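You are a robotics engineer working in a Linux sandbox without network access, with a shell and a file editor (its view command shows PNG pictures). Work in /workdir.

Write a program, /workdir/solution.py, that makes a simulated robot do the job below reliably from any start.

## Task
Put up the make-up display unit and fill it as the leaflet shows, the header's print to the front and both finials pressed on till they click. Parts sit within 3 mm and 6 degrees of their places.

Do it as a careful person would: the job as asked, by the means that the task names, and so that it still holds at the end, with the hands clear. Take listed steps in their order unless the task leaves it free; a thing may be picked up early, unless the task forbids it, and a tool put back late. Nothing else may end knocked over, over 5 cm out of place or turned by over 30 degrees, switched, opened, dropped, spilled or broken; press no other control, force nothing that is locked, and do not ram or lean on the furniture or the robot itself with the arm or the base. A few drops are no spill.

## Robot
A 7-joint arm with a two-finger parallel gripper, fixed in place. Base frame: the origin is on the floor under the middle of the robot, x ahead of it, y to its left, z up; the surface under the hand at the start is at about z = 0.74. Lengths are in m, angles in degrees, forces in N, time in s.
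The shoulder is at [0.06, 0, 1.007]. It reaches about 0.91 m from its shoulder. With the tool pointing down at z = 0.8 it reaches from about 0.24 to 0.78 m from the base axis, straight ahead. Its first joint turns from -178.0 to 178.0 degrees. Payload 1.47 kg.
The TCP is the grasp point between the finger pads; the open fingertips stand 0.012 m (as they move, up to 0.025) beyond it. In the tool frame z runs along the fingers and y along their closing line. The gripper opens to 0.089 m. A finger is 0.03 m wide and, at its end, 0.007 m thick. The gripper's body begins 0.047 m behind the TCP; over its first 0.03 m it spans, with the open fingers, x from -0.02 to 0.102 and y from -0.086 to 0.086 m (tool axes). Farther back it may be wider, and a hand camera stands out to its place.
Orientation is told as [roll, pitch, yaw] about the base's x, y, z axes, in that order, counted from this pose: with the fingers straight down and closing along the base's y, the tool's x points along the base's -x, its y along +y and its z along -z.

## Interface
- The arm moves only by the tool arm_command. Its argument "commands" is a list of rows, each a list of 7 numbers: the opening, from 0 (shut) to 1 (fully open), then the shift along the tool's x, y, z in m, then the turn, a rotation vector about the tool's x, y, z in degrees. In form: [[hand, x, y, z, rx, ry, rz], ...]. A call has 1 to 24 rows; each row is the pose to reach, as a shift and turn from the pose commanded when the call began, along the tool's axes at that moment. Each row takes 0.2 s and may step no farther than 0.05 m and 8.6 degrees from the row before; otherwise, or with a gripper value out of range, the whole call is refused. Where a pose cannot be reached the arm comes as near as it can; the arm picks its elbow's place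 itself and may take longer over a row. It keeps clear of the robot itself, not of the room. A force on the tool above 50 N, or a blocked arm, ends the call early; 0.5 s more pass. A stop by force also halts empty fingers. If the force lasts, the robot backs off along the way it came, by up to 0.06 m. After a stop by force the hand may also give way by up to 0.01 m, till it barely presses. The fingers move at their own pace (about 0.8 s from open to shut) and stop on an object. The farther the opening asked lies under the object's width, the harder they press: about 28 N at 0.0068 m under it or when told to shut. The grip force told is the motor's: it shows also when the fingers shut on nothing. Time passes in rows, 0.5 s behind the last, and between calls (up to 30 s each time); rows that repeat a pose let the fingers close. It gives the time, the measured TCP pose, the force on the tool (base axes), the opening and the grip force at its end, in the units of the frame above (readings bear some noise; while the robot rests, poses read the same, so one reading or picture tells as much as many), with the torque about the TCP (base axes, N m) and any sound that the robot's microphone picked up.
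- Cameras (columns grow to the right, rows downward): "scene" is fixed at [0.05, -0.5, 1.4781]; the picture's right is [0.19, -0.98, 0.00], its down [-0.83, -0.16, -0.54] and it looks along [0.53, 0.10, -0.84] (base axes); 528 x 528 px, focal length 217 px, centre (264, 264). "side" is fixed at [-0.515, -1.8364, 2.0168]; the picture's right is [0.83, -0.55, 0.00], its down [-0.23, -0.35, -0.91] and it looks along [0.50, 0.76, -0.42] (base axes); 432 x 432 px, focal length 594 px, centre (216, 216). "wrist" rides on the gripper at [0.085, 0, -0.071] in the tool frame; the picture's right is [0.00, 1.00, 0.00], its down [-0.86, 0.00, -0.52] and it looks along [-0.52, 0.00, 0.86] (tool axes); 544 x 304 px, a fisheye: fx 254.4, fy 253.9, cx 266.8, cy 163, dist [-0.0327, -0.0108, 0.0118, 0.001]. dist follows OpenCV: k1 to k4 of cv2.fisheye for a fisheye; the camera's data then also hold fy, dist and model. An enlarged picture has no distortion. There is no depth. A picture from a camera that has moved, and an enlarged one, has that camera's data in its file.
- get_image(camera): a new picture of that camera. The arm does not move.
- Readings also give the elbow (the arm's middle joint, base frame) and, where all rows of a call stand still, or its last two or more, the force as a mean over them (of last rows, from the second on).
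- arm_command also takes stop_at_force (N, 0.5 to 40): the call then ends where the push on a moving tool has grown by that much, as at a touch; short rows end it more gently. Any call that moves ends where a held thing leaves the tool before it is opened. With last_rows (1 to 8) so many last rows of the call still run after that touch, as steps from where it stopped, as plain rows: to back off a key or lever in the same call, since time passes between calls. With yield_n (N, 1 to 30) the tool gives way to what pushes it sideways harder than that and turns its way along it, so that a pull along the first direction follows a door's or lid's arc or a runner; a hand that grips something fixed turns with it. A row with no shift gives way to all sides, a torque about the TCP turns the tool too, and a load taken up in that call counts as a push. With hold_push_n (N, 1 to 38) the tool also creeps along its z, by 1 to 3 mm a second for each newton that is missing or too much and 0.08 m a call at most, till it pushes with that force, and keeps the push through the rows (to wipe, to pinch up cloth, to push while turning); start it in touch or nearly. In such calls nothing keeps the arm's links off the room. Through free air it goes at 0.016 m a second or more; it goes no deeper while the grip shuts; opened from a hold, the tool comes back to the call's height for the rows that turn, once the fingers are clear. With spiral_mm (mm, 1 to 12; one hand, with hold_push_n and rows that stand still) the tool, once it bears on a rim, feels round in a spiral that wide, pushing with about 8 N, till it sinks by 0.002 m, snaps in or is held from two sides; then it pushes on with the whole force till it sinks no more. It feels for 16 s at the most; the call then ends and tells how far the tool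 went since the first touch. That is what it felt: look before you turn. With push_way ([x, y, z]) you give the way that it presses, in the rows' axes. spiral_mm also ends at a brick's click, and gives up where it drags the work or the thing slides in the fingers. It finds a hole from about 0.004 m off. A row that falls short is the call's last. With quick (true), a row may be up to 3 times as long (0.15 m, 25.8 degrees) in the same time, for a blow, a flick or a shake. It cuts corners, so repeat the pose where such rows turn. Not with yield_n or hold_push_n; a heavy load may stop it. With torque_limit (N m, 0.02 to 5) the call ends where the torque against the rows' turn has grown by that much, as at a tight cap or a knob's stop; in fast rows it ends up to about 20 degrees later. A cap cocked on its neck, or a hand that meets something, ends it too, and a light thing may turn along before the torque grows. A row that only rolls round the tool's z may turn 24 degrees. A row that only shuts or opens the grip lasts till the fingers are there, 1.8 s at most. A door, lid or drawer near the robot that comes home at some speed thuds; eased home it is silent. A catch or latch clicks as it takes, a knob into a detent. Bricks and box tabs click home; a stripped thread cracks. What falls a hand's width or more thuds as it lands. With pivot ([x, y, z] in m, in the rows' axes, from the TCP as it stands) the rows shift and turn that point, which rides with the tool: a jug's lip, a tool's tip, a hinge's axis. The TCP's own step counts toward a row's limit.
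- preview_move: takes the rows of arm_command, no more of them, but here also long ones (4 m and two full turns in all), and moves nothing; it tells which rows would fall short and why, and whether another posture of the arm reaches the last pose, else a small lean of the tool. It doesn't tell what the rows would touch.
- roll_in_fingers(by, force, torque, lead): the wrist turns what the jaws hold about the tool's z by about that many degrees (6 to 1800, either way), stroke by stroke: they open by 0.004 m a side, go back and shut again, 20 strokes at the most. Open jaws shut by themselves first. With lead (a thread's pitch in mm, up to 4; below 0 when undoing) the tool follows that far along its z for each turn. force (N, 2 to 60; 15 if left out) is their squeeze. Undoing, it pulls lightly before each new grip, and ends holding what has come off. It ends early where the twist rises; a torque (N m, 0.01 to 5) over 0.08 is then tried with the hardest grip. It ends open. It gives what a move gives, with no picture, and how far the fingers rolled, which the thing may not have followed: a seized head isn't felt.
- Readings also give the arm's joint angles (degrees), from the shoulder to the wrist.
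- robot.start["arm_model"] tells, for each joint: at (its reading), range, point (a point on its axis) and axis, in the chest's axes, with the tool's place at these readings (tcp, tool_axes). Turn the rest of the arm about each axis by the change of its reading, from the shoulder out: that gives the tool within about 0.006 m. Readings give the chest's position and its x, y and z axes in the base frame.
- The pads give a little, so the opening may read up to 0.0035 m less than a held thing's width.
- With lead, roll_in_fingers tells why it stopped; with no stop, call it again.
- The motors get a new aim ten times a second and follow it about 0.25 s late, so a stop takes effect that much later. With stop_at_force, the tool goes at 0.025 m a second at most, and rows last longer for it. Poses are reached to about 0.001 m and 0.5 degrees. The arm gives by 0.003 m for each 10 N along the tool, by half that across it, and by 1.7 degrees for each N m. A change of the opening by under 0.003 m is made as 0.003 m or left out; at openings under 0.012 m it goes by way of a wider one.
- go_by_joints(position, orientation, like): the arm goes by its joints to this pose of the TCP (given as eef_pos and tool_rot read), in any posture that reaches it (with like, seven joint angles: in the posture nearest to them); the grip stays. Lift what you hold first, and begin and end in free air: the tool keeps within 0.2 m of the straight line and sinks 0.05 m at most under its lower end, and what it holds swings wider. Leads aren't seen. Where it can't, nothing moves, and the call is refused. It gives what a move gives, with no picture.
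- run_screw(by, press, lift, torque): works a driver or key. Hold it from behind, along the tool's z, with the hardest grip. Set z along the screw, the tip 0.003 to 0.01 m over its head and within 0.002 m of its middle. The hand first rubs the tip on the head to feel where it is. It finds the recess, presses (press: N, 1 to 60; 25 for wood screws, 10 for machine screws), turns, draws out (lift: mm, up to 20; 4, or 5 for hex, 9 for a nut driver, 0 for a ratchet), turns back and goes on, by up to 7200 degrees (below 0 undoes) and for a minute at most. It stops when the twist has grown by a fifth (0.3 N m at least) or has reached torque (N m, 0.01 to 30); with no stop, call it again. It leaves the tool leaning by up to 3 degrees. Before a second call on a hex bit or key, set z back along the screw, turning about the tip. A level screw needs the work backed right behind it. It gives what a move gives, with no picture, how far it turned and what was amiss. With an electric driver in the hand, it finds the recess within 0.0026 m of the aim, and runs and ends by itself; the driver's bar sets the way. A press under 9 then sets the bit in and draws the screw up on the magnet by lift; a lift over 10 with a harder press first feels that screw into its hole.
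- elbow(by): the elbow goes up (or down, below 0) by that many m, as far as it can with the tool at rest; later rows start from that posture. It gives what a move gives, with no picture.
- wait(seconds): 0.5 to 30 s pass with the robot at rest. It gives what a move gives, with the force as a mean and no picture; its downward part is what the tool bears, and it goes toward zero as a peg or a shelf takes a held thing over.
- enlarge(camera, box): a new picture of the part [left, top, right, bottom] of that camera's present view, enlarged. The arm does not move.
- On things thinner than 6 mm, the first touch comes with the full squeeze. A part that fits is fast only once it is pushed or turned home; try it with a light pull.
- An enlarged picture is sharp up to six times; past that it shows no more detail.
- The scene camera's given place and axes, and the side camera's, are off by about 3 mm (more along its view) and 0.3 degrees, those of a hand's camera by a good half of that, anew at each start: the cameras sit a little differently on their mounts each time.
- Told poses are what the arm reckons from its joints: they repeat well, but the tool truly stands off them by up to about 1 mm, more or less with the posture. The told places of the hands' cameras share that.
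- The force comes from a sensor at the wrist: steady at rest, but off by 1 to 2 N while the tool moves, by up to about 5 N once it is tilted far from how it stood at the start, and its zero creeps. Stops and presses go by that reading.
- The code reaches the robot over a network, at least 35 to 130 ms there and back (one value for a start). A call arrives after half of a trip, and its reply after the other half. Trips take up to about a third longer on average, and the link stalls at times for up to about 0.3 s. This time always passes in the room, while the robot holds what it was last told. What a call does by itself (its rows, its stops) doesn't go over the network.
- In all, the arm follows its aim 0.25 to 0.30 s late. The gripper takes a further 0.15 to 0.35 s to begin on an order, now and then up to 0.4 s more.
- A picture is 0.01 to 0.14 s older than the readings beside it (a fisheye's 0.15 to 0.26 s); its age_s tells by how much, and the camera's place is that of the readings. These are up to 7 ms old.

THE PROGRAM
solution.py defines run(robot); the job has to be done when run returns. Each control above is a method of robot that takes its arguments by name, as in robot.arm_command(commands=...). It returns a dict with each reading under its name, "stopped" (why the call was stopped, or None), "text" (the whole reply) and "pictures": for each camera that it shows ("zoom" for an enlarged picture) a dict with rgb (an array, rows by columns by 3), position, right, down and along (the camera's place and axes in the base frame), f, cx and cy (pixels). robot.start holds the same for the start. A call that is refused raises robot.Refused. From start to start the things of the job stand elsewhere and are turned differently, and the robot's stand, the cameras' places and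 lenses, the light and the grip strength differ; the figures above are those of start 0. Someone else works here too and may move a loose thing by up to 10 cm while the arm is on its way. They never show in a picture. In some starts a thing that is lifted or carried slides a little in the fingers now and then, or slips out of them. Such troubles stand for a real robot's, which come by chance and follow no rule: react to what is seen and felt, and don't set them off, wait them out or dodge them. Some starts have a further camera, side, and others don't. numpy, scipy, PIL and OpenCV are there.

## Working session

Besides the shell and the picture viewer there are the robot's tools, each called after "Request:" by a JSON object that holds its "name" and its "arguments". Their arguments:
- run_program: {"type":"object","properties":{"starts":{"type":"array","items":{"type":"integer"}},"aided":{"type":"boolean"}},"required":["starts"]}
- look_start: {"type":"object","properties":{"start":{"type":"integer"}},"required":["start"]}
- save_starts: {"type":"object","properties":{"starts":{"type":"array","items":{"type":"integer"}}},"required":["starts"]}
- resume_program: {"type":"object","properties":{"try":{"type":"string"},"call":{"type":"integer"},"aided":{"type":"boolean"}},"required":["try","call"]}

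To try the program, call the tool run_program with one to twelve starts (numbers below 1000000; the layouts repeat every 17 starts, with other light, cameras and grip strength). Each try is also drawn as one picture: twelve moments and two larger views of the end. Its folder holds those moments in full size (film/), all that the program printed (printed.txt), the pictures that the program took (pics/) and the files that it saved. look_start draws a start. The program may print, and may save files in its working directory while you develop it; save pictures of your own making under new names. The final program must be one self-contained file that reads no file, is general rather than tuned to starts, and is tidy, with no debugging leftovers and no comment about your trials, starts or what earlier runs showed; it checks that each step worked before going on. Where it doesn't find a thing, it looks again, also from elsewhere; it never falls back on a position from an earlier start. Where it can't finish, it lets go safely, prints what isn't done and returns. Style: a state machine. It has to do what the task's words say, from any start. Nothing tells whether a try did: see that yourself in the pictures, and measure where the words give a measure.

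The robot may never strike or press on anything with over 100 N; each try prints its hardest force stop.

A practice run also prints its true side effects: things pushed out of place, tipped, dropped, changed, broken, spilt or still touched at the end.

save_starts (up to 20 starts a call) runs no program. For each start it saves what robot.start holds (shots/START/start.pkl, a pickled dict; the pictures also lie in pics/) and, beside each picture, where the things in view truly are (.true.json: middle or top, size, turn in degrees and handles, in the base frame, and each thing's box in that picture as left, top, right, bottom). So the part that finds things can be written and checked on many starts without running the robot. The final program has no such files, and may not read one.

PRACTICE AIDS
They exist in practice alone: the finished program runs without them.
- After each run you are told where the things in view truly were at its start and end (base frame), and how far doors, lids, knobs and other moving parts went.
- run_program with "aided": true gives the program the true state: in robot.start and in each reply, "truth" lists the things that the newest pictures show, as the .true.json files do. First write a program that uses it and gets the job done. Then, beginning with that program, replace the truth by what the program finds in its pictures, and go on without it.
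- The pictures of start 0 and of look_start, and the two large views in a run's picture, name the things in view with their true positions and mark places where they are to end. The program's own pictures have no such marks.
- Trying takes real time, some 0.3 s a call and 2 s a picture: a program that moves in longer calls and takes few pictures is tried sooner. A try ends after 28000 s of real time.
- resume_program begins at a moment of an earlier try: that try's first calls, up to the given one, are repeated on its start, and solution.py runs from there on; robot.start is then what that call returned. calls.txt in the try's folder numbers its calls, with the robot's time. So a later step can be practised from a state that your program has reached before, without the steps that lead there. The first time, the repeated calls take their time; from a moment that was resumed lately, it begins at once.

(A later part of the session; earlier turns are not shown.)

```bash
cd /workdir; cat src/55_plan.py src/50_reach.py
```

```text
# ------------------------------------------------------------ planning grasps

# A way to take a kind of thing (mm): the bearing of the closing line and the width along it, the heights
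# between which the pads bear, how far under the top the fingertips may end, and shifts to the side.
Purchase = namedtuple("Purchase", "bearing width span depths offsets")
PURCHASES = {
    "rail": [Purchase(90, 35, (0, 31), (13, 18), (0, -15, 15, -30, 30))],
    "lipstick": [Purchase(0, 19, (35, 73), (14, 24, 32, 40), (0,)), Purchase(0, 18.5, (1, 33), (50, 62, 72), (0,))],
    "bottle": [Purchase(0, 22.6, (60, 86), (16, 25, 33), (0,)), Purchase(0, 29, (3, 53), (55, 65, 75), (0,))],
    "pot": [Purchase(0, 37, (1, 24), (10, 12, 18, 25, 30), (0,))],
    "post": [Purchase(90, 18, (0, 134), (24, 36, 55), (0,)), Purchase(0, 22, (0, 134), (24, 36, 55), (0,))],
    "header": [Purchase(b, 4, (0, 99), (22, 32), (0, -20, 20, -40, 40)) for b in (90, 270)],
    "finial": [Purchase(0, 24.7, (0.5, 14.3), (15, 17.5, 23.5, 28), (0,))],
}
PAD_HALF, PAD_LENGTH = 13.5 * MM, 35 * MM
SLACK_OPENING = 9 * MM  # how much wider than the thing the fingers open
LOOK_HEIGHT = 0.045
STEADY_LEAN = 30  # a part goes into its seat only if the fingers lean on it no more than this
ROOMY, FAIR = 8.0, 2.0  # marks of moves

Hold = namedtuple("Hold", "grip width lean cost")  # grip: the tool's pose in the thing's axes
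Move = namedtuple("Move", "thing hold pick place seat mark")  # without a seat the thing is only set down


def opening_for(hold):
    return max(hold.width + SLACK_OPENING, 15 * MM)


def hand_around(hold):
    return hand_points(opening_for(hold), hold.width)


@lru_cache(maxsize=None)
def holds(kind):
    """All the ways to have a kind of thing between the pads."""
    shape, found = SHAPES[kind], []
    for bearing_, width, span, depths, offsets in PURCHASES[kind]:
        hand, tip = surface(hand_shape(width * MM)), fingertip(width * MM)
        top = pose(shape.height * Z) @ turn((bearing_ - 90) * Z) @ FINGERS_DOWN
        leans = range(-30, 31, 15) if len(offsets) > 1 else range(-150, 151, 15)
        for lean, over, depth, offset in product(leans, (15.5, 11, 7, 4), depths, offsets):
            if over < 15.5 and (lean == 0 or len(offsets) > 1):
                continue
            cos, sin = np.abs(heading(lean)[:2])
            fingertips = np.array([offset + np.sign(lean) * (over - 15.5 * cos), 0, depth - 15.5 * sin]) * MM
            grip = top @ pose(fingertips) @ turn(lean * Y) @ pose(-tip * Z)
            axis = np.outer(np.arange(*span), Z * MM) + offset * MM * top[:3, 0]
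            x, _, z = apply(inverse(grip), axis).T
            contact = axis[(np.abs(x) < PAD_HALF) & (z < tip) & (z > tip - PAD_LENGTH)]
            room = shape.distance(apply(grip, hand)) - np.where(hand[:, 2] < tip - PAD_LENGTH - 5 * MM, 5 * MM, -MM)
            if len(contact) >= 7 and room.min() > 0:
                lever = np.linalg.norm((contact.mean(0) - shape.middle) * [1, 1, sin])
                found.append(Hold(grip, width * MM, abs(lean), 12 / min(len(contact), 24) + lever / (0.01 if offset else 0.02)))
    return found


def approach(tool, height):
    """The tool's pose this far back on its way down, which runs between the fingers' faces."""
    closing = tool[..., :3, 1]
    return shifted(tool, height * unit(Z - closing[..., 2:] * closing))


def marks(tools, points, carried, relief):
    """How good these poses are for the hand, and the points that it carries, to come down to; -inf if it can't."""
    out = np.full(len(tools), -np.inf)
    lean, slope = angle_between(tools[:, :3, 2], -Z), np.abs(angle_between(tools[:, :3, 1], Z) - 90)
    index = np.flatnonzero((lean < 95) & (slope < 47) & reachable(tools, 1))
    out[index] = np.minimum(relief.grade(tools[index], points),
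                            relief.grade(approach(tools[index], 0.02), points[::3]))
    index = np.flatnonzero(np.isfinite(out))
    sight = np.linspace(place_of(CAMERA_MOUNT), carried.mean(0), 40)[:-8]
    out[index] -= 1.5 * (relief.lack(tools[index], sight, [(7, -10)])[0] > 0)
    rise = relief.lack(tools[index], np.vstack([points[::3], carried]), TRAVEL_ROOM[-1:])[0]
    if len(index):
        raised = approach(tools[index], np.maximum(rise, LOOK_HEIGHT)[:, None])
        out[index[~reachable(drawn_in(raised), 0.5)]] = -np.inf
    angles, stretch, _ = posture(tools)
    return (out - lean / 20 - slope / 8 - (np.abs(angles[:, 6]) / 110) ** 2
            - np.maximum(stretch - 0.6, 0) * 20 - np.maximum(np.abs(angles[:, 4]) - 45, 0) / 30)


def best_pose(frames, hold, shape, relief):
    """The best of the tool poses that have this hold on a thing at one of the frames, and its mark."""
    tools = frames @ hold.grip
    grades = marks(tools, hand_around(hold), apply(inverse(hold.grip), surface(shape)[::3]), relief)
    return tools[grades.argmax()], grades.max()


def picks(thing, relief, leans):
    """(mark, hold, tool pose) for each hold that can be had on the thing as it is."""
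    frame = thing.pose
    if not thing.shape.symmetry and thing.tilt > 1:
        frame = turned_like(thing.shape, frame, pose(axes=np.column_stack(
            [level := unit(np.cross(Z, frame[:3, 2])), np.cross(frame[:3, 2], level), frame[:3, 2]])))
    found = []
    for hold in holds(thing.kind):
        if leans[0] <= hold.lean <= leans[1]:
            tool, mark = best_pose(frame @ equal_turns(thing.shape), hold, thing.shape, relief)
            if np.isfinite(mark):
                found.append((mark - hold.cost, hold, tool))
    return found


def best_move(thing, options, frames, relief, seat=None):
    """The best way to take the thing by one of the options to one of the frames; or None."""
    best = None
    for mark, hold, pick in sorted(options, key=lambda option: -option[0]):
        if best and mark + sum(grade[2] for grade in GRADES) < best.mark:
            break
        place, more = best_pose(frames, hold, thing.shape, relief)
        if np.isfinite(more) and (best is None or mark + more > best.mark):
            best = Move(thing, hold, pick, place, seat, mark + more)
    return best


def free_spots(scene, relief, near, radius, count=6):
    """Flat places on the table or a mat with much room around them."""
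    coarse, every = relief.grown(4)[::5, ::5], 5 * CELL
    spots = np.dstack([np.moveaxis(np.indices(coarse.shape), 0, -1) * every + MAP[0], coarse])
    inside = ((spots[..., :2] > scene.table[0] + 0.03) & (spots[..., :2] < scene.table[1] - 0.03)).all(-1)
    low = coarse < TABLE_Z + (MAT_TOP + 2) * MM
    even = cv2.morphologyEx(coarse, cv2.MORPH_GRADIENT, np.ones((3, 3))) < 2 * MM
    flat = ndimage.distance_transform_edt(inside & low & even) * every > radius + 0.012
    out = np.linalg.norm(spots[..., :2] - SHOULDER[:2], axis=-1)
    worth = (np.minimum(ndimage.distance_transform_edt(low) * every, 0.09) - 0.5 * np.maximum(np.abs(out - 0.51) - 0.07, 0)
             - 0.1 * np.linalg.norm(spots - near, axis=-1))
    spots, worth, picked = spots[flat], worth[flat], []
    while len(picked) < count and len(spots):
        picked.append(spots[worth.argmax()])
        far = np.linalg.norm(spots - picked[-1], axis=1) > 0.08
        spots, worth = spots[far], worth[far]
    return np.reshape(picked, (-1, 3))


def resting_poses(shape, spots, stances):
    """Poses of a shape that rests in each of the stances with its middle over each of the spots."""
    frames = stances.reshape(-1, 4, 4) @ pose(-shape.middle)
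    frames[:, 2, 3] -= lowest(shape, frames)
    return (pose(spots)[:, None] @ frames).reshape(-1, 4, 4)


def is_blocked(scene, thing, seat):
    """Whether another thing lies over a seat."""
    relief = Relief(scene, thing.name, "base", *(carrier.name for carrier in scene.carriers(seat)))
    return relief.lack(scene.seat_pose(seat)[None], surface(thing.shape), [(0, -5)]).max() > 0


def plan_seating(scene, thing, seat):
    if is_blocked(scene, thing, seat):
        return None
    relief = Relief(scene, thing.name)
    leans = (0, 90 if thing.kind == "finial" else STEADY_LEAN)
    options = [(mark - hold.lean / 10, hold, pick) for mark, hold, pick in picks(thing, relief, leans)]
    return best_move(thing, options, scene.seat_pose(seat) @ equal_turns(thing.shape), relief, seat)


def plan_standing(scene, thing):
    """The move that stands a thing on a free spot."""
    relief, shape = Relief(scene, thing.name), thing.shape
    spots = free_spots(scene, relief, thing.middle, np.hypot(*shape.corners.T[:2]).max())
    frames = resting_poses(shape, spots, turn(np.arange(0, 360, 20)[:, None] * Z))
    return best_move(thing, picks(thing, relief, (0, 90)), frames, relief)


def plan_laying(scene, thing):
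    """The move that lays a thing down where it can be stood up; that is easiest with its top outward."""
    relief, shape = Relief(scene, thing.name), thing.shape
    options, best = picks(thing, relief, (0, 180)), None
    spots = free_spots(scene, relief, thing.middle, shape.radius) if options else []
    for spot, angle in product(spots, (90, -90, 45, -45, 0)):
        stances = (turn((bearing(spot - SHOULDER) + angle + 90) * Z) @ turn(90 * X)
                   @ turn(np.arange(0, 360, 90)[:, None] * Z))
        move = best_move(thing, options, resting_poses(shape, spot[None], stances), relief)
        then = move and plan_standing(scene, thing.at(move.place @ inverse(move.hold.grip)))
        if then and (best is None or min(move.mark, then.mark) > best.mark):
            best = move._replace(mark=min(move.mark, then.mark))
            if best.mark > 2 * FAIR:
                break
    return best


def plan_clearing(scene, thing, loose):
    """The move that takes a neighbour out of the way of a thing."""
    def order(other):
        frees = bool(picks(thing, Relief(scene, thing.name, other.name), (0, 180)))
        return not frees, np.linalg.norm(other.middle - thing.middle)

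    near = [other for other in loose if other is not thing and other.kind != "header"
            and np.linalg.norm(other.middle - thing.middle) < 0.09 + other.shape.radius]
    return next(filter(None, (plan_standing(scene, other) or plan_laying(scene, other)
                              for other in sorted(near, key=order))), None)


def plan_pressing(scene, seat):
    """The move that sets the shut fingertips on the top of what sits in a seat; leaning ones bear with their edge."""
    thing = scene.occupant(seat)
    frames = scene.seat_pose(seat) @ equal_turns(thing.shape)
    for lean in (0, 6, -6, 12, -12, 20, -20):
        bearing_point = np.array([-np.sign(lean) * (PAD_HALF - 3 * MM), 0, fingertip(0)])
        hold = Hold(pose(thing.shape.height * Z) @ FINGERS_DOWN @ turn(lean * Y) @ pose(-bearing_point), 0.0, lean, 0)
        tool, mark = best_pose(frames, hold, thing.shape, Relief(scene, thing.name))
        if np.isfinite(mark):
            return Move(thing, hold, tool, tool, seat, mark)
    return None


# ------------------------------------------------------------- the arm's reach

SHOULDER = np.array([0.06, 0, 1.007])
UPPER_ARM, FOREARM = np.array([0.293, 0.0525]), np.array([0.3425, 0.0775])  # along and across
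WRIST_BACK, WRIST_ASIDE = 0.247, 0.076
STRETCH = (0.26, 0.641)  # from the shoulder to the wrist
MOST_DRAW = 4.5  # how far the hand may lean to get over the edge of its reach
FINGERS_DOWN = pose(axes=np.diag([-1.0, 1, -1]))
Posture = namedtuple("Posture", "angles stretch wrist")


def posture(tool):
    """The arm's joint angles for tool poses, with the elbow up."""
    z = tool[..., :3, 2]
    flange = place_of(tool) - WRIST_BACK * z - SHOULDER
    upper, lower = np.linalg.norm(UPPER_ARM), np.linalg.norm(FOREARM)
    bends = np.arctan2(*UPPER_ARM[::-1]), np.arctan2(*FOREARM[::-1])
    forearm = unit(flange * [1, 1, 0])
    for _ in range(12):
        aside = unit(forearm - dot(forearm, z)[..., None] * z)
        wrist = flange - WRIST_ASIDE * aside
        stretch, q1 = np.linalg.norm(wrist, axis=-1), np.arctan2(wrist[..., 1], wrist[..., 0])
        q2 = (np.arccos(wrist[..., 2] / stretch) - bends[0]
              - np.arccos(np.clip((upper ** 2 + stretch ** 2 - lower ** 2) / (2 * upper * stretch), -1, 1)))
        q4 = np.arccos(np.clip((stretch ** 2 - upper ** 2 - lower ** 2) / (2 * upper * lower), -1, 1)) + sum(bends)
        forearm = np.sin(q2 + q4)[..., None] * heading(np.degrees(q1)) + np.cos(q2 + q4)[..., None] * Z
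    axis4, axis6 = heading(np.degrees(q1) + 90), unit(np.cross(forearm, z))
    q5 = np.arctan2(dot(np.cross(axis4, axis6), forearm), dot(axis4, axis6))
    q6 = np.arccos(np.clip(dot(forearm, z), -1, 1))
    q7 = np.arctan2(-dot(aside, tool[..., :3, 1]), dot(aside, tool[..., :3, 0]))
    return Posture(np.degrees(np.stack([q1, q2, 0 * q1, q4, q5, q6, q7], -1)), stretch, wrist + SHOULDER)


def reachable(tool, spare=0.0):
    """Whether the arm gets there; spare (0 to 1) keeps it further from its limits."""
    angles, stretch, _ = posture(tool)
    return ((stretch > STRETCH[0] + 0.02 * spare) & (stretch < STRETCH[1] - 0.004 * spare)
            & (np.abs(angles[..., 4]) < 110 - 15 * spare) & (np.abs(angles[..., 5] - 90) < 75 - 7 * spare)
            & (np.abs(angles[..., 6]) < 160 - 15 * spare))


def drawn_in(tools, foot=(0, 0, 0)):
    """Leans the poses that are just out of reach toward the shoulder, about a point in the tool's axes."""
    pivots = apply(tools, np.array([foot]))[..., 0, :]
    _, stretch, wrist = posture(tools)
    lever = np.maximum(wrist[..., 2] - pivots[..., 2], 0.1)
    angle = np.clip(np.degrees((stretch - STRETCH[1] + 0.004) / lever), 0, MOST_DRAW)
    return turned_about(tools, pivots, angle[..., None] * unit(np.cross(Z, SHOULDER - wrist)))


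def leaning(lean, twist):
    """The tool's turn from its lean off the vertical (a rotation vector) and its twist about that."""
    return turn(lean) @ turn(np.multiply.outer(twist, Z)) @ FINGERS_DOWN


def lean_and_twist(tool):
    """The twist is counted so that going from one to another never winds the last joint up."""
    lean = swing(-Z, tool[:3, 2])
    outward = bearing(place_of(tool) - SHOULDER)
    return lean, outward + (bearing((turn(-lean) @ tool)[:3, 1]) - 90 - outward) % 360


def line(start, goal, step, angle):
    """Poses on the straight way to a goal, without the start."""
    (lean_a, twist_a), (lean_b, twist_b) = lean_and_twist(start), lean_and_twist(goal)
    way = place_of(goal) - place_of(start)
    count = int(max(np.linalg.norm(way) / step, np.hypot(np.linalg.norm(lean_b - lean_a), twist_b - twist_a) / angle))
    s = np.arange(1, count + 2) / (count + 1)
    return shifted(leaning(lean_a + np.outer(s, lean_b - lean_a), twist_a + s * (twist_b - twist_a)),
                   place_of(start) + np.outer(s, way))


def looking(eye, target, top):
    """The tool pose that has the camera at eye looking at target, with the picture's top toward a bearing."""
    along = unit(np.subtract(target, eye))
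    right = unit(np.cross(along, heading(top)))
    return pose(eye, np.column_stack([right, np.cross(along, right), along])) @ inverse(CAMERA_MOUNT)


# --------------------------------------------------------- room for the hand

CELL = 0.001
MAP = np.array([[0.1, -0.8], [1.15, 0.8]])
# Room to the side and underneath (mm) and what having it is worth. The first is a must.
GRADES = [(1, 1, 0), (2.5, 1.2, 3), (4, 1.2, 2), (7, 1.5, 1.2), (11, 2, 0.6)]
BODY_ROOM = 4 * MM  # more room under all but the fingers
TRAVEL_ROOM = [(22, 20), (11, 10)]
WRIST_RADIUS = 0.065


def cells(points):
    return np.clip(np.rint((points[..., :2] - MAP[0]) / CELL), 0, np.rint((MAP[1] - MAP[0]) / CELL)).astype(np.int32)


@lru_cache(maxsize=100)
def top_view(thing):
    """The cells that a thing covers and the heights of its top there."""
    low, high = cells(thing.corners.min(0) - CELL), cells(thing.corners.max(0) + CELL) + 1
    grid = np.moveaxis(np.mgrid[low[0]:high[0], low[1]:high[1]], 0, -1) * CELL + MAP[0]
    back, sky = inverse(thing.pose), 2.0
    starts = apply(back, np.c_[grid.reshape(-1, 2), np.full(grid.size // 2, sky)])
    heights = sky - thing.shape.first_hit(starts, -back[:3, 2])
    return np.s_[low[0]:high[0], low[1]:high[1]], heights.reshape(grid.shape[:2]).astype(np.float32)


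@lru_cache(maxsize=None)
def surface(shape):
    """Points all over a shape, closer together near its origin's level."""
    points = []
    for s in shape.solids:
        step = np.clip(0.06 * (abs(s.centre[2]) + s.half.max()), 3.5 * MM, 10 * MM)
        ticks = [np.linspace(-1, 1, int(2 * h / step) + 2) for h in s.half]
        grid = np.stack(np.meshgrid(*ticks), -1).reshape(-1, 3)
        grid = grid[np.abs(grid).max(1) == 1]
        if s.round:
            grid[:, :2] /= np.maximum(np.hypot(*grid.T[:2]), 1)[:, None]
        points.append(s.centre + s.half * grid)
    points = np.vstack(points)
    return points[shape.distance(points) > -0.2 * MM]


@lru_cache(maxsize=None)
def hand_points(opening, shut):
    """Points on the hand as it goes from one opening to another."""
    fingers = surface(hand_shape(shut))
    return np.vstack([surface(hand_shape(opening)), fingers[fingers[:, 2] > -0.015]])


class Relief:
    """How high things stand over each spot of the table. What is above that has a free way up."""

    def __init__(self, scene, *left_out):
        heights = np.full(cells(MAP[1]) + 1, TABLE_Z, np.float32)
        np.maximum.at(heights, tuple(cells(scene.heap).T), scene.heap[:, 2])
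        heights = cv2.dilate(heights, np.ones((round(HEAP_CELL / CELL),) * 2))
        for thing in scene.besides(*left_out):
            window, top = top_view(thing)
            heights[window] = np.maximum(heights[window], top)
        self._grown = {0: heights}

    def grown(self, radius):
        """The heights with everything widened by a radius in mm."""
        if radius not in self._grown:
            known = max(r for r in self._grown if r < radius)
            more = min(radius - known, 6)
            ticks = np.arange(-int(more), int(more) + 1)
            disc = np.hypot(ticks, ticks[:, None]) <= more + 0.3
            self._grown[known + more] = cv2.dilate(self._grown[known], disc.astype(np.uint8))
            return self.grown(radius)
        return self._grown[radius]

    def lack(self, tools, points, rooms, extra=0.0):
        """For each room (side, under) and pose: by how much the points would have to rise to have it."""
        maps, out = [self.grown(side) for side, *_ in rooms], []
        for chunk in np.array_split(tools, len(tools) // 100 + 1):
            world = apply(chunk, points)
            index = cells(world) @ np.array([maps[0].shape[1], 1], np.int32)
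            out.append([(heights.take(index) - world[..., 2] + extra).max(-1) + room[1] * MM
                        for heights, room in zip(maps, rooms)])
        return np.concatenate(out, axis=1)

    def grade(self, tools, points):
        """A mark for the room that the hand has at these poses; -inf where it has none."""
        roomy = self.lack(tools, points, GRADES, BODY_ROOM * (points[:, 2] < -0.02)) < 0
        wrists = posture(tools).wrist
        free = wrists[:, 2] - WRIST_RADIUS > self.grown(50)[tuple(cells(wrists).T)]
        return np.where(roomy[0] & free, np.array(GRADES)[:, 2] @ roomy, -np.inf)

    def route(self, start, goal, points, floor):
        """Poses from above the start to above the goal that take the points over everything; or None.

        Where the arm's reach allows it, they also keep over the floor.
        """
        middle = (place_of(start) + place_of(goal)) / 2
        (_, twist_a), (_, twist_b) = lean_and_twist(start), lean_and_twist(goal)
        detours = [shifted(leaning(np.zeros(3), (twist_a + twist_b) / 2),
                           heading(bearing(middle)) * out + middle[2] * Z) for out in (0.5, 0.6, 0.42)]
        for room, level in zip(TRAVEL_ROOM[:1] + TRAVEL_ROOM, (floor, TABLE_Z, TABLE_Z)):
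            for stops in [[start, goal]] + [[start, detour, goal] for detour in detours]:
                path = np.concatenate([start[None]] + [line(a, b, 0.012, 4) for a, b in zip(stops, stops[1:])])
                rise = np.maximum(self.lack(path, points, [room])[0], level - apply(path, points)[..., 2].min(-1))
                path[:, 2, 3] = arch(path[:, 2, 3] + np.maximum(rise, 0))
                if reachable(drawn_in(path[1:])).all() and np.abs(np.diff(posture(path).angles, axis=0)).max() < 45:
                    return path
        return None


def arch(heights):
    """The lowest curve without a dip that lies over the heights."""
    i, j, k = np.ogrid[(slice(len(heights)),) * 3]
    chords = heights[j] + (heights[k] - heights[j]) * (i - j) / np.maximum(k - j, 1)
    return np.where((j <= i) & (i <= k), chords, 0).max((1, 2))
```

```bash
cd /workdir; cat src/25_parts.py src/60_arm.py
```

```text
# ------------------------------------------------ the unit and what goes with it
# On the base, x runs from left to right as seen from the front, y to the back.

TABLE_Z = 0.74
TRAY_TOP, BAR_TOP, RAIL_TOP, POST_TOP, PIN_TOP, MAT_TOP = 24, 46, 32, 135, 141, 8
RAIL_SLOT = (0, -4)
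POCKETS = [(x, 0) for x in (-70, -42, -14, 14, 42, 70)]
BOTTLE_WELLS = [(-110, -4), (110, -4)]
POT_WELLS = [(x, -64) for x in (-90, -30, 30, 90)]
SOCKETS = [(-105, 68), (105, 68)]
POST_HOLDERS, HEADER_STAND = [(-100, 25), (100, 25)], (0, 97)  # on one of the mats
OUT, IN, UP = (1, 0), (-1, 0), (0, 1)


def base_shape():
    s = Shape("base", 6, 1)
    s.box((266, 50), (0, BAR_TOP), "black", at=(0, 70), bevel=0.7, corner=3)
    s.box((266, 140), (0, TRAY_TOP), "white", at=(0, -25), corner=5)
    for wells, radius in ((POT_WELLS, 19.3), (BOTTLE_WELLS, 15.3)):
        for well in wells:
            s.ring([*well, TRAY_TOP], radius, IN, UP)
    s.frame([*RAIL_SLOT, TRAY_TOP], (176.6, 36.6), IN, UP)
    for socket in SOCKETS:
        s.frame([*socket, BAR_TOP], (23.4, 19.4), IN, UP)
    return s.done()


def rail_shape():
    s = Shape("rail", 4, 2)
    s.box((174.8, 35), (0, RAIL_TOP), "brass", bevel=0.6, corner=1.5)
    for pocket in POCKETS:
        s.frame([*pocket, RAIL_TOP], (20.7, 20.7), IN, UP)
    return s.done()


def lipstick_shape():
    s = Shape("lipstick", 3, 4)
    s.box((19, 19), (34, 74), OWN, bevel=1.5, foot=0)
    s.box((18.5, 18.5), (0, 34), "black", bevel=0.6, top=0)
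    for z in (31, 35):
        s.frame([0, 0, z], (18.8, 18.8), OUT, OUT, weight=0.5, corner=2)
    return s.done()


def bottle_shape():
    s = Shape("bottle", 3, 0)
    s.cylinder(29, (0, 57.7), OWN, bevel=4.7, foot=0)
    s.ring([0, 0, 0], 14.5, OUT, (0, -1), 2, 0.5)
    s.cylinder(22.6, (57.7, 88), "black", bevel=2.3, foot=0)
    s.ring([0, 0, 60.6], 11.3, OUT, OUT, weight=0.5)
    return s.done()


def pot_shape():
    s = Shape("pot", 3, 0)
    s.cylinder(37, (12, 25), OWN, bevel=1.4, foot=0)
    s.cylinder(36.7, (0, 12), "black", bevel=1, top=0)
    s.ring([0, 0, 12], 18.4, OUT, OUT, weight=0.5)
    return s.done()


def post_shape():
    s = Shape("post", 3, 2)
    s.solid((22, 18), (0, POST_TOP), "brass")
    s.frame([0, 0, 0], (22, 18), OUT, (0, -1), 0.5, 0.5)
    for sx in (-1, 1):
        for sy in (-1, 1):
            s.line([sx * 11, sy * 9, POST_TOP / 2], Z, 66, sx * X, sy * Y, 0.5)
            s.line([sx * 11, sy * 2.7, 87], Z, 46, sx * X, -sy * Y, 0.3, 0.5)
            s.line([sx * 11, sy * 5.9, POST_TOP], Y, 2.4, sx * X, Z, 0.4, 2)
            s.line([sx * 8, sy * 2.7, POST_TOP], X, 2.4, -sy * Y, Z, 0.3, 2)
        s.line([0, sx * 9, POST_TOP], X, 10, sx * Y, Z, 0.4, 2)
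        s.line([sx * 5, 0, POST_TOP], Y, 2.4, sx * X, Z, 0.3)
    s.cylinder(6, (POST_TOP, PIN_TOP), None, bevel=1.2, foot=0)
    return s.done()


def header_shape():
    """The print is on the face that looks along -y."""
    s = Shape("header", 4, 1)
    s.box((197.6, 4), (0, 100), "card", bevel=0.3)
    return s.done()


def finial_shape():
    s = Shape("finial", 2, 0)
    s.cylinder(24.7, (0, 14.3), "spot", bevel=0.3, top=0, foot=0.8)
    s.solid((16, 16), (14.3, 20.5), "spot", round=True)
    s.ring([0, 0, 14.3], 12.35, OUT, (0.75, 0.66))
    s.ring([0, 0, 19], 8.2, (0.75, 0.66), (0.25, 1), weight=0.8)
    return s.done()


def mat_shape(with_holders):
    """One of the two mats carries the holders of the posts and the header."""
    s = Shape("mat", 10, 1 if with_holders else 2)
    s.box((270, 230), (0, MAT_TOP), "mat", bevel=1, corner=2)
    if with_holders:
        s.solid((207, 15), (MAT_TOP, 30), at=HEADER_STAND)
        for holder in POST_HOLDERS:
            s.solid((31, 27), (MAT_TOP, 18), at=holder)
    return s.done()


def leaflet_shape():
    s = Shape("leaflet", 12, 1)
    s.box((420, 1), (0, 297), "print", bevel=0)
    return s.done()


SHAPES = {s.kind: s for s in (base_shape(), rail_shape(), lipstick_shape(), bottle_shape(), pot_shape(),
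                              post_shape(), header_shape(), finial_shape(), mat_shape(False),
                              leaflet_shape())}
HOLDER_MAT = mat_shape(True)

# The leaflet's steps. A seat gives the part, what carries it, where its mouth is and how deep it goes.
Seat = namedtuple("Seat", "name step kind paint carrier mouth depth")


def seats(step, kind, paints, carrier, places, top, depth):
    sides = ("left", "right") if len(places) == 2 else ("",) * len(places)
    return [Seat(f"{paint or side} {kind}".strip(), step, kind, paint, carrier, np.array([*place, top]) * MM,
                 depth * MM) for paint, side, place in zip(paints, sides, places)]


SEATS = (seats(2, "rail", [None], "base", [RAIL_SLOT], TRAY_TOP, 11)
         + seats(3, "lipstick", ["beige", "pink", "orange", "red", "purple", "brown"], "rail", POCKETS, RAIL_TOP, 24)
         + seats(4, "bottle", ["light", "dark"], "base", BOTTLE_WELLS, TRAY_TOP, 11)
         + seats(5, "pot", ["pink", "gold", "teal", "purple"], "base", POT_WELLS, TRAY_TOP, 11)
         + seats(6, "post", [None] * 2, "base", SOCKETS, BAR_TOP, 33)
         + seats(7, "header", [None], "posts", [(0, 0)], POST_TOP, 102)
         + seats(8, "finial", [None] * 2, "post", [(0, 0)] * 2, PIN_TOP, PIN_TOP - POST_TOP))


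# ------------------------------------------------------------- moving the arm

ROW_STEP, ROW_TURN, MOST_ROWS = 0.046, 8.0, 24
CLEAR_HEIGHT = 1.1
PRESS_STEP = 3 * MM
ELBOW_DRIFT, WOUND_UP = 20, 70  # of the third joint: from where the elbow is raised, and where that won't do


class Trouble(Exception):
    """Something isn't as it should be; the text says what."""


class Arm:
    def __init__(self, robot):
        self.robot, self.reply, self.mount = robot, robot.start, CAMERA_MOUNT
        self.opening = FULL_OPENING
        self.grip = None  # the tool's pose in the axes of the thing that it holds
        self.clicks = 0  # heard so far
        self._lens = None

    @property
    def tool(self):
        axes = Rotation.from_euler("xyz", self.reply["tool_rot"], degrees=True).as_matrix()
        return pose(self.reply["eef_pos"], axes) @ FINGERS_DOWN

    @property
    def width(self):
        return self.reply["gripper_width"]

    @property
    def drift(self):
        """Straight moves let the elbow wander, till the joints reach their ends."""
        return abs(self.reply["joint angles"][2])

    def rows(self, poses, **options):
        """One call through these poses; tells whether it got to the last one unhindered."""
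        steps = inverse(self.tool) @ np.asarray(poses)
        rows = np.c_[np.full(len(steps), self.opening / FULL_OPENING), place_of(steps), turn_of(steps)]
        self.reply = self.robot.arm_command(commands=rows.tolist(), **options)
        self.clicks += any(sound in str(self.reply.get("heard")) for sound in ("snap", "click"))
        distance, angle = apart(self.tool, poses[-1])
        return not self.reply["stopped"] and distance < 0.006 and angle < 2.5

    def follow(self, path, step=ROW_STEP, rest=0, **options):
        """Goes along a path of poses that lie close together."""
        while True:
            picked, last = [], self.tool
            while len(picked) < MOST_ROWS - rest and len(path):
                distance, angle = apart(last, path[:60])
                count = max(1, np.logical_and.accumulate((distance <= step) & (angle <= ROW_TURN)).sum())
                last, path = path[count - 1], path[count:]
                picked.append(last)
            if not self.rows(picked + [last] * rest * (not len(path)), **options):
                return False
            if not len(path):
                return True

    def within_reach(self, poses):
        return drawn_in(poses, np.zeros(3) if self.grip is None else place_of(inverse(self.grip)))

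    def _path(self, stops, step):
        stops = [self.tool, *stops]
        return self.within_reach(np.concatenate([line(a, b, step, 2) for a, b in zip(stops, stops[1:])]))

    def go(self, *stops, rest=0, step=ROW_STEP):
        """Goes straight from stop to stop in free air."""
        there = self.follow(self._path(stops, step / 4), step, rest)
        if not (there or self.reply["stopped"]) and apart(self.tool, stops[-1])[0] < 0.02:
            there = self.follow(self._path(stops[-1:], step / 4), step, rest)
        if not there:
            raise Trouble(f"the arm didn't get where it should ({self.reply['stopped'] or 'it fell short'})")

    def feel(self, stops, force, step, rest=0):
        """Creeps from stop to stop till it is there or touches; tells whether it touched."""
        self.follow(self._path(stops, 0.99 * step), step, rest, stop_at_force=force)
        return bool(self.reply["stopped"])

    def worm_down(self, force):
        """Pushes down, feeling round for the hole if it bears on a rim."""
        tool = self.tool
        self.rows([tool] * 4, hold_push_n=force, spiral_mm=3, push_way=(-tool[2, :3]).tolist())

    def press(self, most):
        """Pushes down harder step by step till it clicks, and lets up again; tells whether it clicked.

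        The arm gives under the load, also sideways, so each step aims at the first place anew.
        """
        start, clicks, zero = self.tool, self.clicks, self.reply["wrist_force"][2]
        wound = np.eye(4)  # how far the commanded pose has got ahead of the tool
        for _ in range(MOST_ROWS):
            goal = shifted(start, (self.tool[2, 3] - start[2, 3] - PRESS_STEP) * Z)
            wound = wound @ inverse(self.tool) @ goal
            self.rows([goal] * 2)
            if (self.clicks > clicks or self.reply["stopped"] or self.reply["wrist_force"][2] - zero > most
                    or start[2, 3] - self.tool[2, 3] > 0.016):
                break
        if not self.reply["stopped"]:
            self.rows(line(self.tool, self.tool @ inverse(wound), 0.01, 2))
        return self.clicks > clicks

    def open_to(self, opening):
        self.opening = opening
        self.rows([self.tool])

    def withdraw(self):
        """Goes up and then in toward the shoulder, each as far as the arm can."""
        self.follow(line(self.tool, shifted(self.tool, max(CLEAR_HEIGHT - self.tool[2, 3], 0) * Z), 0.01, 2))
        inner = 0.45 * heading(bearing(place_of(self.tool))) + CLEAR_HEIGHT * Z
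        self.follow(line(self.tool, shifted(self.tool, inner - place_of(self.tool)), 0.01, 2))

    def jump(self, goal):
        """Goes by the joints into the posture that the plans count on, if it may. Needs free air."""
        angles = Rotation.from_matrix((goal @ FINGERS_DOWN)[:3, :3]).as_euler("xyz", degrees=True)
        try:
            self.reply = self.robot.go_by_joints(position=place_of(goal).tolist(), orientation=angles.tolist(),
                                                 like=posture(goal).angles.tolist())
        except self.robot.Refused:
            return False
        return not self.reply["stopped"]

    def keep_elbow_up(self):
        if self.drift > ELBOW_DRIFT:
            self.reply = self.robot.elbow(by=0.2)

    def wide_view(self):
        self._lens = self.robot.get_image(camera="wrist")["pictures"]["wrist"]
        return View(self._lens, self.width, self.mount)

    def close_view(self, points=None, margin=15):
        """An enlarged picture that takes in the points, or else the whole middle of the view."""
        wide = View(self._lens, self.width, self.mount)
        wide.camera = self.tool @ self.mount
        size = np.array(wide.rgb.shape[1::-1])
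        half, centre = size.min() // 2 - 2, wide.centre
        if points is not None:
            pixels = np.clip(wide.project(points), 0, size)
            half = min(half, max(48, np.ptp(pixels, axis=0).max() / 2 + margin))
            centre = (pixels.min(0) + pixels.max(0)) / 2
        centre = np.clip(centre, half, size - half)
        box = [int(v) for v in (*(centre.round() - int(half)), *(centre.round() + int(half)))]
        return View(self.robot.enlarge(camera="wrist", box=box)["pictures"]["zoom"], self.width, self.mount)
```

```bash
cd /workdir; cat src/40_find.py
```

```text
# ------------------------------------------------------------ finding things

# hue and its half range; saturation and brightness ranges, the table's grey being 1
PAINTS = {
    "beige": (25, 6, 0.20, 0.42, 0.70, 1.9), "pink": (332, 9, 0.30, 0.58, 0.70, 1.9),
    "orange": (18, 6, 0.58, 0.92, 0.80, 1.9), "red": (355, 7, 0.50, 0.90, 0.50, 1.6),
    "purple": (267, 9, 0.43, 0.72, 0.45, 1.5), "brown": (13, 6, 0.25, 0.62, 0.30, 0.9),
    "light": (34, 8, 0.17, 0.35, 0.55, 1.6), "dark": (20, 7, 0.27, 0.62, 0.30, 1.0),
    "gold": (41, 6, 0.52, 0.88, 0.75, 1.9), "teal": (180, 10, 0.36, 0.85, 0.50, 1.5),
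    "brass": (46, 15, 0.19, 0.62, 0.22, 1.9), "card": (352, 16, 0.09, 0.26, 0.65, 1.9),
    "cloth": (260, 14, 0.16, 0.40, 0.30, 1.6), "mat": (203, 22, 0.10, 0.34, 0.30, 0.85),
    "floor": (33, 9, 0.33, 0.66, 0.65, 1.8),
    "black": (0, 180, -1.0, 0.10, -1.0, 0.40), "white": (0, 180, -1.0, 0.10, 1.10, 9.0),
    "table": (0, 180, -1.0, 0.08, 0.50, 1.40), "glare": (0, 180, -1.0, 0.25, 1.45, 9.0),
}
TELLING = {"black": (0.7, 0.4)}  # for and against: shadows look black too, and glossy black may look grey
STANCES = {0: 1.0, 90: 0.9, 20: 0.8, 70: 0.8, 180: 0.7}  # tilts to try, and their odds
AREA = np.array([[0.25, -0.70], [0.95, 0.66]])  # the part of the table that is searched
LEAFLET_LEAN = 35
GOOD_FIT, SURE_FIT, CLEAR_FIT = 0.33, 0.45, 0.56  # shares of a thing's edges that have to be found
IN_SIGHT = 8  # the least amount of them that tells its pose


def table_grey(views):
    """The colour that the camera gives to the table's grey."""
    greys = []
    for view in views:
        pixels = view.rgb[::4, ::4].reshape(-1, 3).astype(float) + 1
        top = pixels.max(1)
        greys.append(np.median(pixels[(pixels.min(1) > 0.7 * top) & (top > 0.8 * np.median(top))], axis=0))
    return np.median(greys, axis=0)


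def within(value, low, high, soft):
    return np.clip(np.minimum(value - low, high - value) / soft + 1, 0, 1)


class Colours:
    """Tells how much each pixel of a view looks like a paint, and which are accounted for."""

    def __init__(self, view, grey):
        self.view, self._likeness, self._votes = view, {}, {}
        smooth = cv2.GaussianBlur(view.rgb.astype(np.float32), (0, 0), 0.6 if view.fisheye else 1.0)
        self.hsv = cv2.cvtColor(smooth / grey.astype(np.float32), cv2.COLOR_RGB2HSV).astype(np.float16)
        self.free = view.inside(view.grid).astype(np.float32)
        self.cover(Thing("hand", view.hand, view.tool))

    def keep_to(self, table):
        """Leaves out the floor, which has the colour of brass."""
        rays = self.view.rays(self.view.grid)
        spots = self.view.eye + rays * (TABLE_Z - self.view.eye[2]) / np.minimum(rays[..., 2:], -0.01)
        beyond = ((spots[..., :2] < table[0] + 0.008) | (spots[..., :2] > table[1] - 0.008)).any(-1)
        self.free[beyond & (cv2.dilate(self.like("floor") + self.like("black"), np.ones((5, 5))) > 0.3)] = 0
        self._votes.clear()

    def cover(self, thing):
        """Leaves out what a known thing fills, unless other things may lie on it."""
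        for solid in thing.shape.solids:
            if (thing.shape.kind, solid.paint) not in (("base", "white"), ("mat", "mat")):
                pixels = self.view.project(apply(thing.pose, corners(solid)))
                hull = cv2.convexHull(np.rint(np.clip(pixels, -5000, 5000)).astype(np.int32))
                cv2.fillConvexPoly(self.free, hull, 0)
        self._votes.clear()

    def window(self, angle):
        return np.ones((int(self.view.focal[0] * angle / 2) * 2 + 1,) * 2)

    def like(self, paint):
        if paint not in self._likeness:
            hue, saturation, value = cv2.split(self.hsv.astype(np.float32))
            if paint == "print":
                lines = cv2.morphologyEx(value, cv2.MORPH_BLACKHAT, np.ones((5, 5))) > 0.08 * value + 0.02
                paper = cv2.dilate(self.like("table") + self.like("white"), np.ones((5, 5))) > 0.5
                likeness = cv2.morphologyEx(lines * paper * self.free, cv2.MORPH_CLOSE, self.window(0.14))
            elif paint == "spot":
                around = cv2.morphologyEx(value, cv2.MORPH_CLOSE, self.window(0.12))
                likeness = within(value / (around + 0.01), -1, 0.66, 0.1) * within(saturation, -1, 0.13, 0.05)
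                likeness = cv2.morphologyEx(likeness * (value < 0.5), cv2.MORPH_CLOSE, self.window(0.025))
            else:
                middle, half, *ranges = PAINTS[paint]
                likeness = (within((hue - middle + 180) % 360 - 180, -half, half, 4)
                            * within(saturation, *ranges[:2], 0.05) * within(value, *ranges[2:], 0.08))
            self._likeness[paint] = np.rint(likeness * 255).astype(np.uint8)
        return self._likeness[paint] * np.float32(1 / 255)

    def votes(self, paint):
        """For each pixel: 1 speaks for the paint, -1 against it. Glare and other parts say little."""
        if paint not in self._votes:
            like = self.like(paint)
            ground = np.maximum(self.like("table"), self.like("mat") * (paint != "mat"))
            against = np.maximum(ground, 0.35 * (1 - self.like("glare")))
            pro, contra = TELLING.get(paint, (1, 1))
            self._votes[paint] = self.free * (pro * like - contra * (1 - like) * against)
        return self._votes[paint]


def close_ones(colours):
    """The enlarged views, which are the ones that are fit for edges."""
    return [c.view for c in colours if c.view.fisheye is None]


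def colour_score(thing, frames, colours):
    """How well the pictures' colours bear out the thing at these poses.

    Gives the votes on the surface that the views would show, and how much
    that is, both counted in whole views of the thing.
    """
    points, normals, paints = thing.shape.skin
    frames = frames.astype(np.float32)
    middles = apply(frames, thing.shape.middle[None])[..., 0, :]
    score, seen = np.zeros((2,) + middles.shape[:-1])
    for paint in set(paints) - {""}:
        world = apply(frames, points[paints == paint].astype(np.float32))
        for c in colours:
            if not c.view.shows(middles, thing.shape.radius).any():
                continue
            sight = np.einsum("...i,...ij->...j", unit(c.view.eye - middles), frames[..., :3, :3])
            areas = np.maximum(sight @ normals[paints == paint].T, 0)
            pixels = c.view.project(world)
            score += dot(areas, c.view.sample(c.votes(thing.paint if paint == OWN else paint), pixels))
            seen += dot(areas, c.view.sample(c.free, pixels))
    return score, seen


def mean_colour(thing, frames, colours):
    """The colour score with less regard to how many views there are of a place."""
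    score, seen = colour_score(thing, frames, colours)
    return score / np.sqrt(seen + 1)


def paint_share(points, paint, colours):
    """In what share of the views that see them the points have this paint, and in how many."""
    agree, count = 0, 0
    for c in colours:
        pixels = c.view.project(points.astype(np.float32))
        agree = agree + c.view.sample(c.like(paint) * c.free, pixels)
        count = count + c.view.sample(c.free, pixels)
    return agree / np.maximum(count, 1), count


def seed_points(paint, top, colours, scene):
    """Points over the table that several views show in this paint, with weights."""
    heights = TABLE_Z + np.arange(0.006, top, 0.007)[:, None, None]
    found = []
    for c in colours:
        rays = c.view.rays(scene.rng.permutation(c.view.grid[c.like(paint) * c.free > 0.6])[:800])
        points = c.view.eye + rays * (heights - c.view.eye[2]) / np.minimum(rays[:, 2:], -0.1)
        found.append(points.reshape(-1, 3))
    points = np.vstack(found)
    points = points[((points[:, :2] > scene.table[0] - 0.02) & (points[:, :2] < scene.table[1] + 0.02)).all(1)]
    if not len(points):
        return points, np.zeros(0)
    share, count = paint_share(points, paint, colours)
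    return points, np.maximum(share * count / (count + 1.5) - 0.35, 0) ** 2


def lowest(shape, frames):
    return apply(frames, shape.corners)[..., 2].min(-1)


def may_tumble(shape):
    return shape.kind not in FIXTURE_KINDS


def rested(shape, frames, scene):
    """The poses raised or lowered onto what is under their middles."""
    ground = scene.level(apply(frames, shape.middle[None])[..., 0, :]) if may_tumble(shape) else TABLE_Z
    return shifted(frames, np.multiply.outer(ground - lowest(shape, frames), Z))


def flat_poses(thing, within_angle, scene):
    """The thing resting on each face that looks about downward, the nearest first."""
    faces = np.vstack([thing.pose[:3, :3].T, -thing.pose[:3, :3].T])
    if not thing.shape.symmetry:
        faces = np.array([faces[2], faces[5], unit(np.cross(np.cross(faces[2], Z + 1e-6), faces[2]))])
    angles = angle_between(faces, Z)
    return [rested(thing.shape, turned_about(thing.pose, thing.middle, swing(faces[i], Z)), scene)
            for i in angles.argsort() if angles[i] < within_angle]


def random_poses(thing, tilt, seeds, scene):
    """Poses with this tilt that have the first solid at the seeds; flat ones rest on the ground."""
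    shape, count, rng = thing.shape, len(seeds), scene.rng
    spin = 90 * rng.integers(4, size=(count, 1)) * may_tumble(shape)
    frames = turn(rng.uniform(0, 360, (count, 1)) * Z) @ turn(tilt * X) @ turn(spin * Z)
    anchor = shape.solids[0].centre + shape.solids[0].half * rng.uniform(-0.6, 0.6, (count, 3))
    frames = shifted(frames, seeds - np.einsum("nij,nj->ni", frames[:, :3, :3], anchor))
    aloft = (rng.random(count) < 0.4 * is_free(shape, tilt)) & (lowest(shape, frames) > TABLE_Z)
    return np.where(aloft[:, None, None], frames, rested(shape, frames, scene))


def is_free(shape, tilt):
    return may_tumble(shape) and tilt % 90 > 0


def distinct(shape, frames, scores, count):
    """The best poses, no two of which are about the same."""
    ends = apply(frames, shape.middle + np.array([Z, -Z, X * (shape.symmetry in (1, 2))]) * shape.radius)
    scores, picked = np.where(scores > 0.5 * scores.max(), scores, 0), []
    while len(picked) < count and scores.max() > 0:
        picked.append(scores.argmax())
        scores[np.linalg.norm(ends - ends[picked[-1]], axis=-1).max(-1) < 0.4 * shape.radius] = 0
    return frames[picked]


def climb(thing, frames, colours, scene, free):
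    """Jiggles each pose toward better colours; only free ones may tip or leave the ground."""
    shape, tries, rng = thing.shape, 20, scene.rng
    for size in 0.7 ** np.arange(7):
        steps = rng.normal(size=(len(frames), tries, 6)) * size * (rng.random((len(frames), tries, 6)) < 0.6)
        steps[:, 0] = 0
        steps *= [0.15 * shape.radius] * 2 + [0.006] + [15 * free] * 2 + [15]
        middle = apply(frames, shape.middle[None])
        trials = (pose(middle + steps[..., :3]) @ turn(steps[..., 3:].reshape(-1, 3)).reshape(-1, tries, 4, 4)
                  @ pose(-middle) @ frames[:, None])
        trials[..., 2, 3] += np.maximum(TABLE_Z - lowest(shape, trials), 0)
        trials = trials if free else rested(shape, trials, scene)
        scores = mean_colour(thing, trials, colours)
        frames = trials[np.arange(len(frames)), scores.argmax(1)]
    return frames, scores.max(1)


def edge_merit(result):
    return ((result.share + result.weakest) / 2 - 0.22) * result.amount


def convincing(result, share=GOOD_FIT):
    return result.share > share and result.weakest > 0.6 * share


def first_or_better(results):
    """The first fit, unless another is clearly better."""
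    best = max(results, key=edge_merit)
    return best if edge_merit(best) > 1.1 * edge_merit(results[0]) + 1 else results[0]


def fit_from_afar(thing, views, others):
    """Edge fit from a rough pose; it tries the turns that colours can't tell apart."""
    shape = thing.shape
    views = [v for v in views if v.shows(thing.middle, shape.radius)]
    if not may_tumble(shape):
        return max((fit(thing, views, others, reach, (30, 30, 1, 0.3, 0.3, 10)) for reach in (0.006, 0.015)),
                   key=edge_merit)
    spins = {"lipstick": (0, 30, 60), "post": (0, 30, 60, 90, 120, 150)}.get(shape.kind, (0,))
    return max((fit(thing.at(thing.pose @ turn(a * Z)), views, others, 0.004, (6, 6, 4, 6, 6, 20))
                for a in spins), key=edge_merit)


def overlaps(thing, others):
    inner = apply(thing.pose, thing.shape.skin.points)
    return any((o.shape.distance(apply(inverse(o.pose), inner)) < 0.5 * MM).mean() > 0.3 for o in others
               if o.shape.kind == thing.shape.kind or o.shape.kind not in ("base", "rail", "mat"))


def rough_poses(thing, seeds, weights, colours, scene):
    """The poses that the colours bear out best. A finial looks alike in all stances, but so do many shadows."""
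    shape, rough = thing.shape, []
    stances, count = {0: 1.0} if shape.kind == "finial" else STANCES, 12 if shape.kind == "finial" else 5
    for tilt, odds in stances.items() if may_tumble(shape) else [(-LEAFLET_LEAN * (shape.kind == "leaflet"), 1)]:
        frames = random_poses(thing, tilt, seeds[scene.rng.choice(len(seeds), 400, p=weights / weights.sum())], scene)
        frames = distinct(shape, frames, mean_colour(thing, frames, colours), count)
        if len(frames):
            frames, scores = climb(thing, frames, colours, scene, is_free(shape, tilt))
            rough += [(odds * mean_colour(thing, frame, colours), frame)
                      for frame in distinct(shape, frames, scores, count - 2)]
    rough.sort(key=lambda entry: -entry[0])
    return [frame for score, frame in rough[:count + 1] if score > 0.6 * rough[0][0]]


def merit(result, colours, others):
    """How well edges and colours together bear out a fit, and how likely its stance is; 0 if they don't."""
    thing = result.thing
    score, seen = colour_score(thing, thing.pose, colours)
    if thing.kind == "leaflet":
        return score * (0.5 + result.share) * (score > 0.4 * seen)
    if result.share < GOOD_FIT or score < 0.05 * seen or overlaps(thing, others):
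        return 0
    odds = STANCES.get(round(thing.tilt / 10) * 10, STANCES[20]) ** (3 if thing.kind == "finial" else 1)
    return odds * (score / seen + 0.5) * edge_merit(result) / np.sqrt(result.amount)


def lookalikes(thing, scene):
    """Poses that are easily taken for the one that the thing seems to have."""
    frame, painted = thing.pose, apply(thing.pose, thing.shape.solids[0].centre[None])[0]
    ends = [thing, thing.at(turned_about(frame, painted, 180 * frame[:3, 0]))]
    tips = [15 * heading(a) for a in range(0, 360, 90)]
    tips += {"finial": [90 * heading(a) for a in range(0, 360, 45)], "post": [90 * frame[:3, 2]],
             "rail": [a * frame[:3, 0] for a in (90, 180, 270)]}.get(thing.kind, [])
    return ([end.pose for end in ends] + [flat for end in ends for flat in flat_poses(end, 60, scene)]
            + [turned_about(frame, thing.middle, tip) for tip in tips]
            + [shifted(frame, 7 * MM * heading(bearing(frame[:3, 0]) + a)) for a in range(0, 360, 90)])


def reconsider(result, colours, others, scene):
    """The best of a fit and those of its lookalikes."""
    for _ in range(3):
        rivals = [fit(result.thing.at(frame), close_ones(colours), others, 0.004, (6, 6, 3, 6, 6, 15))
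                  for frame in lookalikes(result.thing, scene)]
        best = max(rivals, key=lambda rival: merit(rival, colours, others))
        if merit(best, colours, others) <= 1.05 * merit(result, colours, others):
            break
        result = best
    return result


def search(thing, colours, scene):
    """Looks for a thing whose place is unknown; gives its fit, or None."""
    shape, others = thing.shape, scene.besides()
    seeds, weights = seed_points(thing.paint or shape.solids[0].paint,
                                 shape.height + 0.05 * may_tumble(shape), colours, scene)
    results, tried = [], [o for o in others if o.kind == shape.kind]
    for _ in range(8 if shape.kind == "finial" else 4):
        for other in tried:
            weights *= np.where(other.shape.distance(apply(inverse(other.pose), seeds)) < 0.008, 0.05, 1)
        if not weights.any() or (results and convincing(results[0], CLEAR_FIT)):
            break
        fits = [fit_from_afar(thing.at(frame), close_ones(colours), others)
                for frame in rough_poses(thing, seeds, weights, colours, scene)]
        tried = [result.thing for result in fits]
        fits.sort(key=lambda result: -merit(result, colours, others))
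        if fits and may_tumble(shape):
            fits[0] = reconsider(fits[0], colours, others, scene)
        results = sorted((r for r in results + fits[:1] if merit(r, colours, others) > 0),
                         key=lambda result: -merit(result, colours, others))
    return results[0] if results else None


def fit_held(thing, view, others):
    """The fit of a thing that may have slid and turned between the pads; None if the picture doesn't tell."""
    axes = view.tool[:3, :3]
    still = fit(thing, [view], others, 0.002, (0.5, 0.5, 1, 0.5, 0.5, 0.5), axes)
    if still.amount < IN_SIGHT:
        return still._replace(thing=thing)
    if still.weakest > CLEAR_FIT + 0.1:
        return still
    if len(visible_outline(view, thing, others)) < 0.8 * len(visible_outline(view, thing, [])):
        return still if convincing(still, CLEAR_FIT) else None

    def worth(result):
        distance, angle = apart(*(inverse(t.pose) @ view.tool for t in (thing, result.thing)))
        return (result.share + result.weakest) / 2 - 4 / (result.amount + 4) - 3 * distance - 0.003 * angle

    angles, slack = ((0,), 0.5) if thing.kind == "finial" else ((0, -10, 10, -22, 22), 4)  # its outline shows no turn
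    slides = (view.tool @ pose([x * MM, 0, z * MM]) @ turn(angle * Y) @ inverse(view.tool)
              for x, z, angle in product((0, -7, 7), (-6, 0, 6, 12, 18), angles))
    slid = max((fit(thing.at(slide @ thing.pose), [view], others, 0.004, (3, 0.5, 3, 0.5, slack, 0.5), axes)
                for slide in slides), key=worth)
    if convincing(slid, CLEAR_FIT) and worth(slid) > worth(still) + 0.08:
        return slid
    return still if convincing(still, SURE_FIT) else None


def table_extent(colours):
    """The corners of the table's top, as far as it lies in the searched area."""
    axes = [np.arange(low, high, 0.005) for low, high in AREA.T]
    grid = np.stack([*np.meshgrid(*axes, indexing="ij"), np.full([len(a) for a in axes], TABLE_Z)], -1)
    wood, seen = paint_share(grid, "floor", colours)
    spans, strip = [], abs(axes[1]) < 0.4
    for i, ticks in enumerate(axes):
        floor = np.compress(strip, wood > 0.4, 1 - i).sum(1 - i) / (np.compress(strip, seen > 0, 1 - i).sum(1 - i) + 1)
        runs = ndimage.label(floor < (0.15, 0.4)[i])[0]
        strip = runs == np.bincount(runs[runs > 0]).argmax()
        spans.append(ticks[strip][[0, -1]])
    return np.array(spans).T
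```

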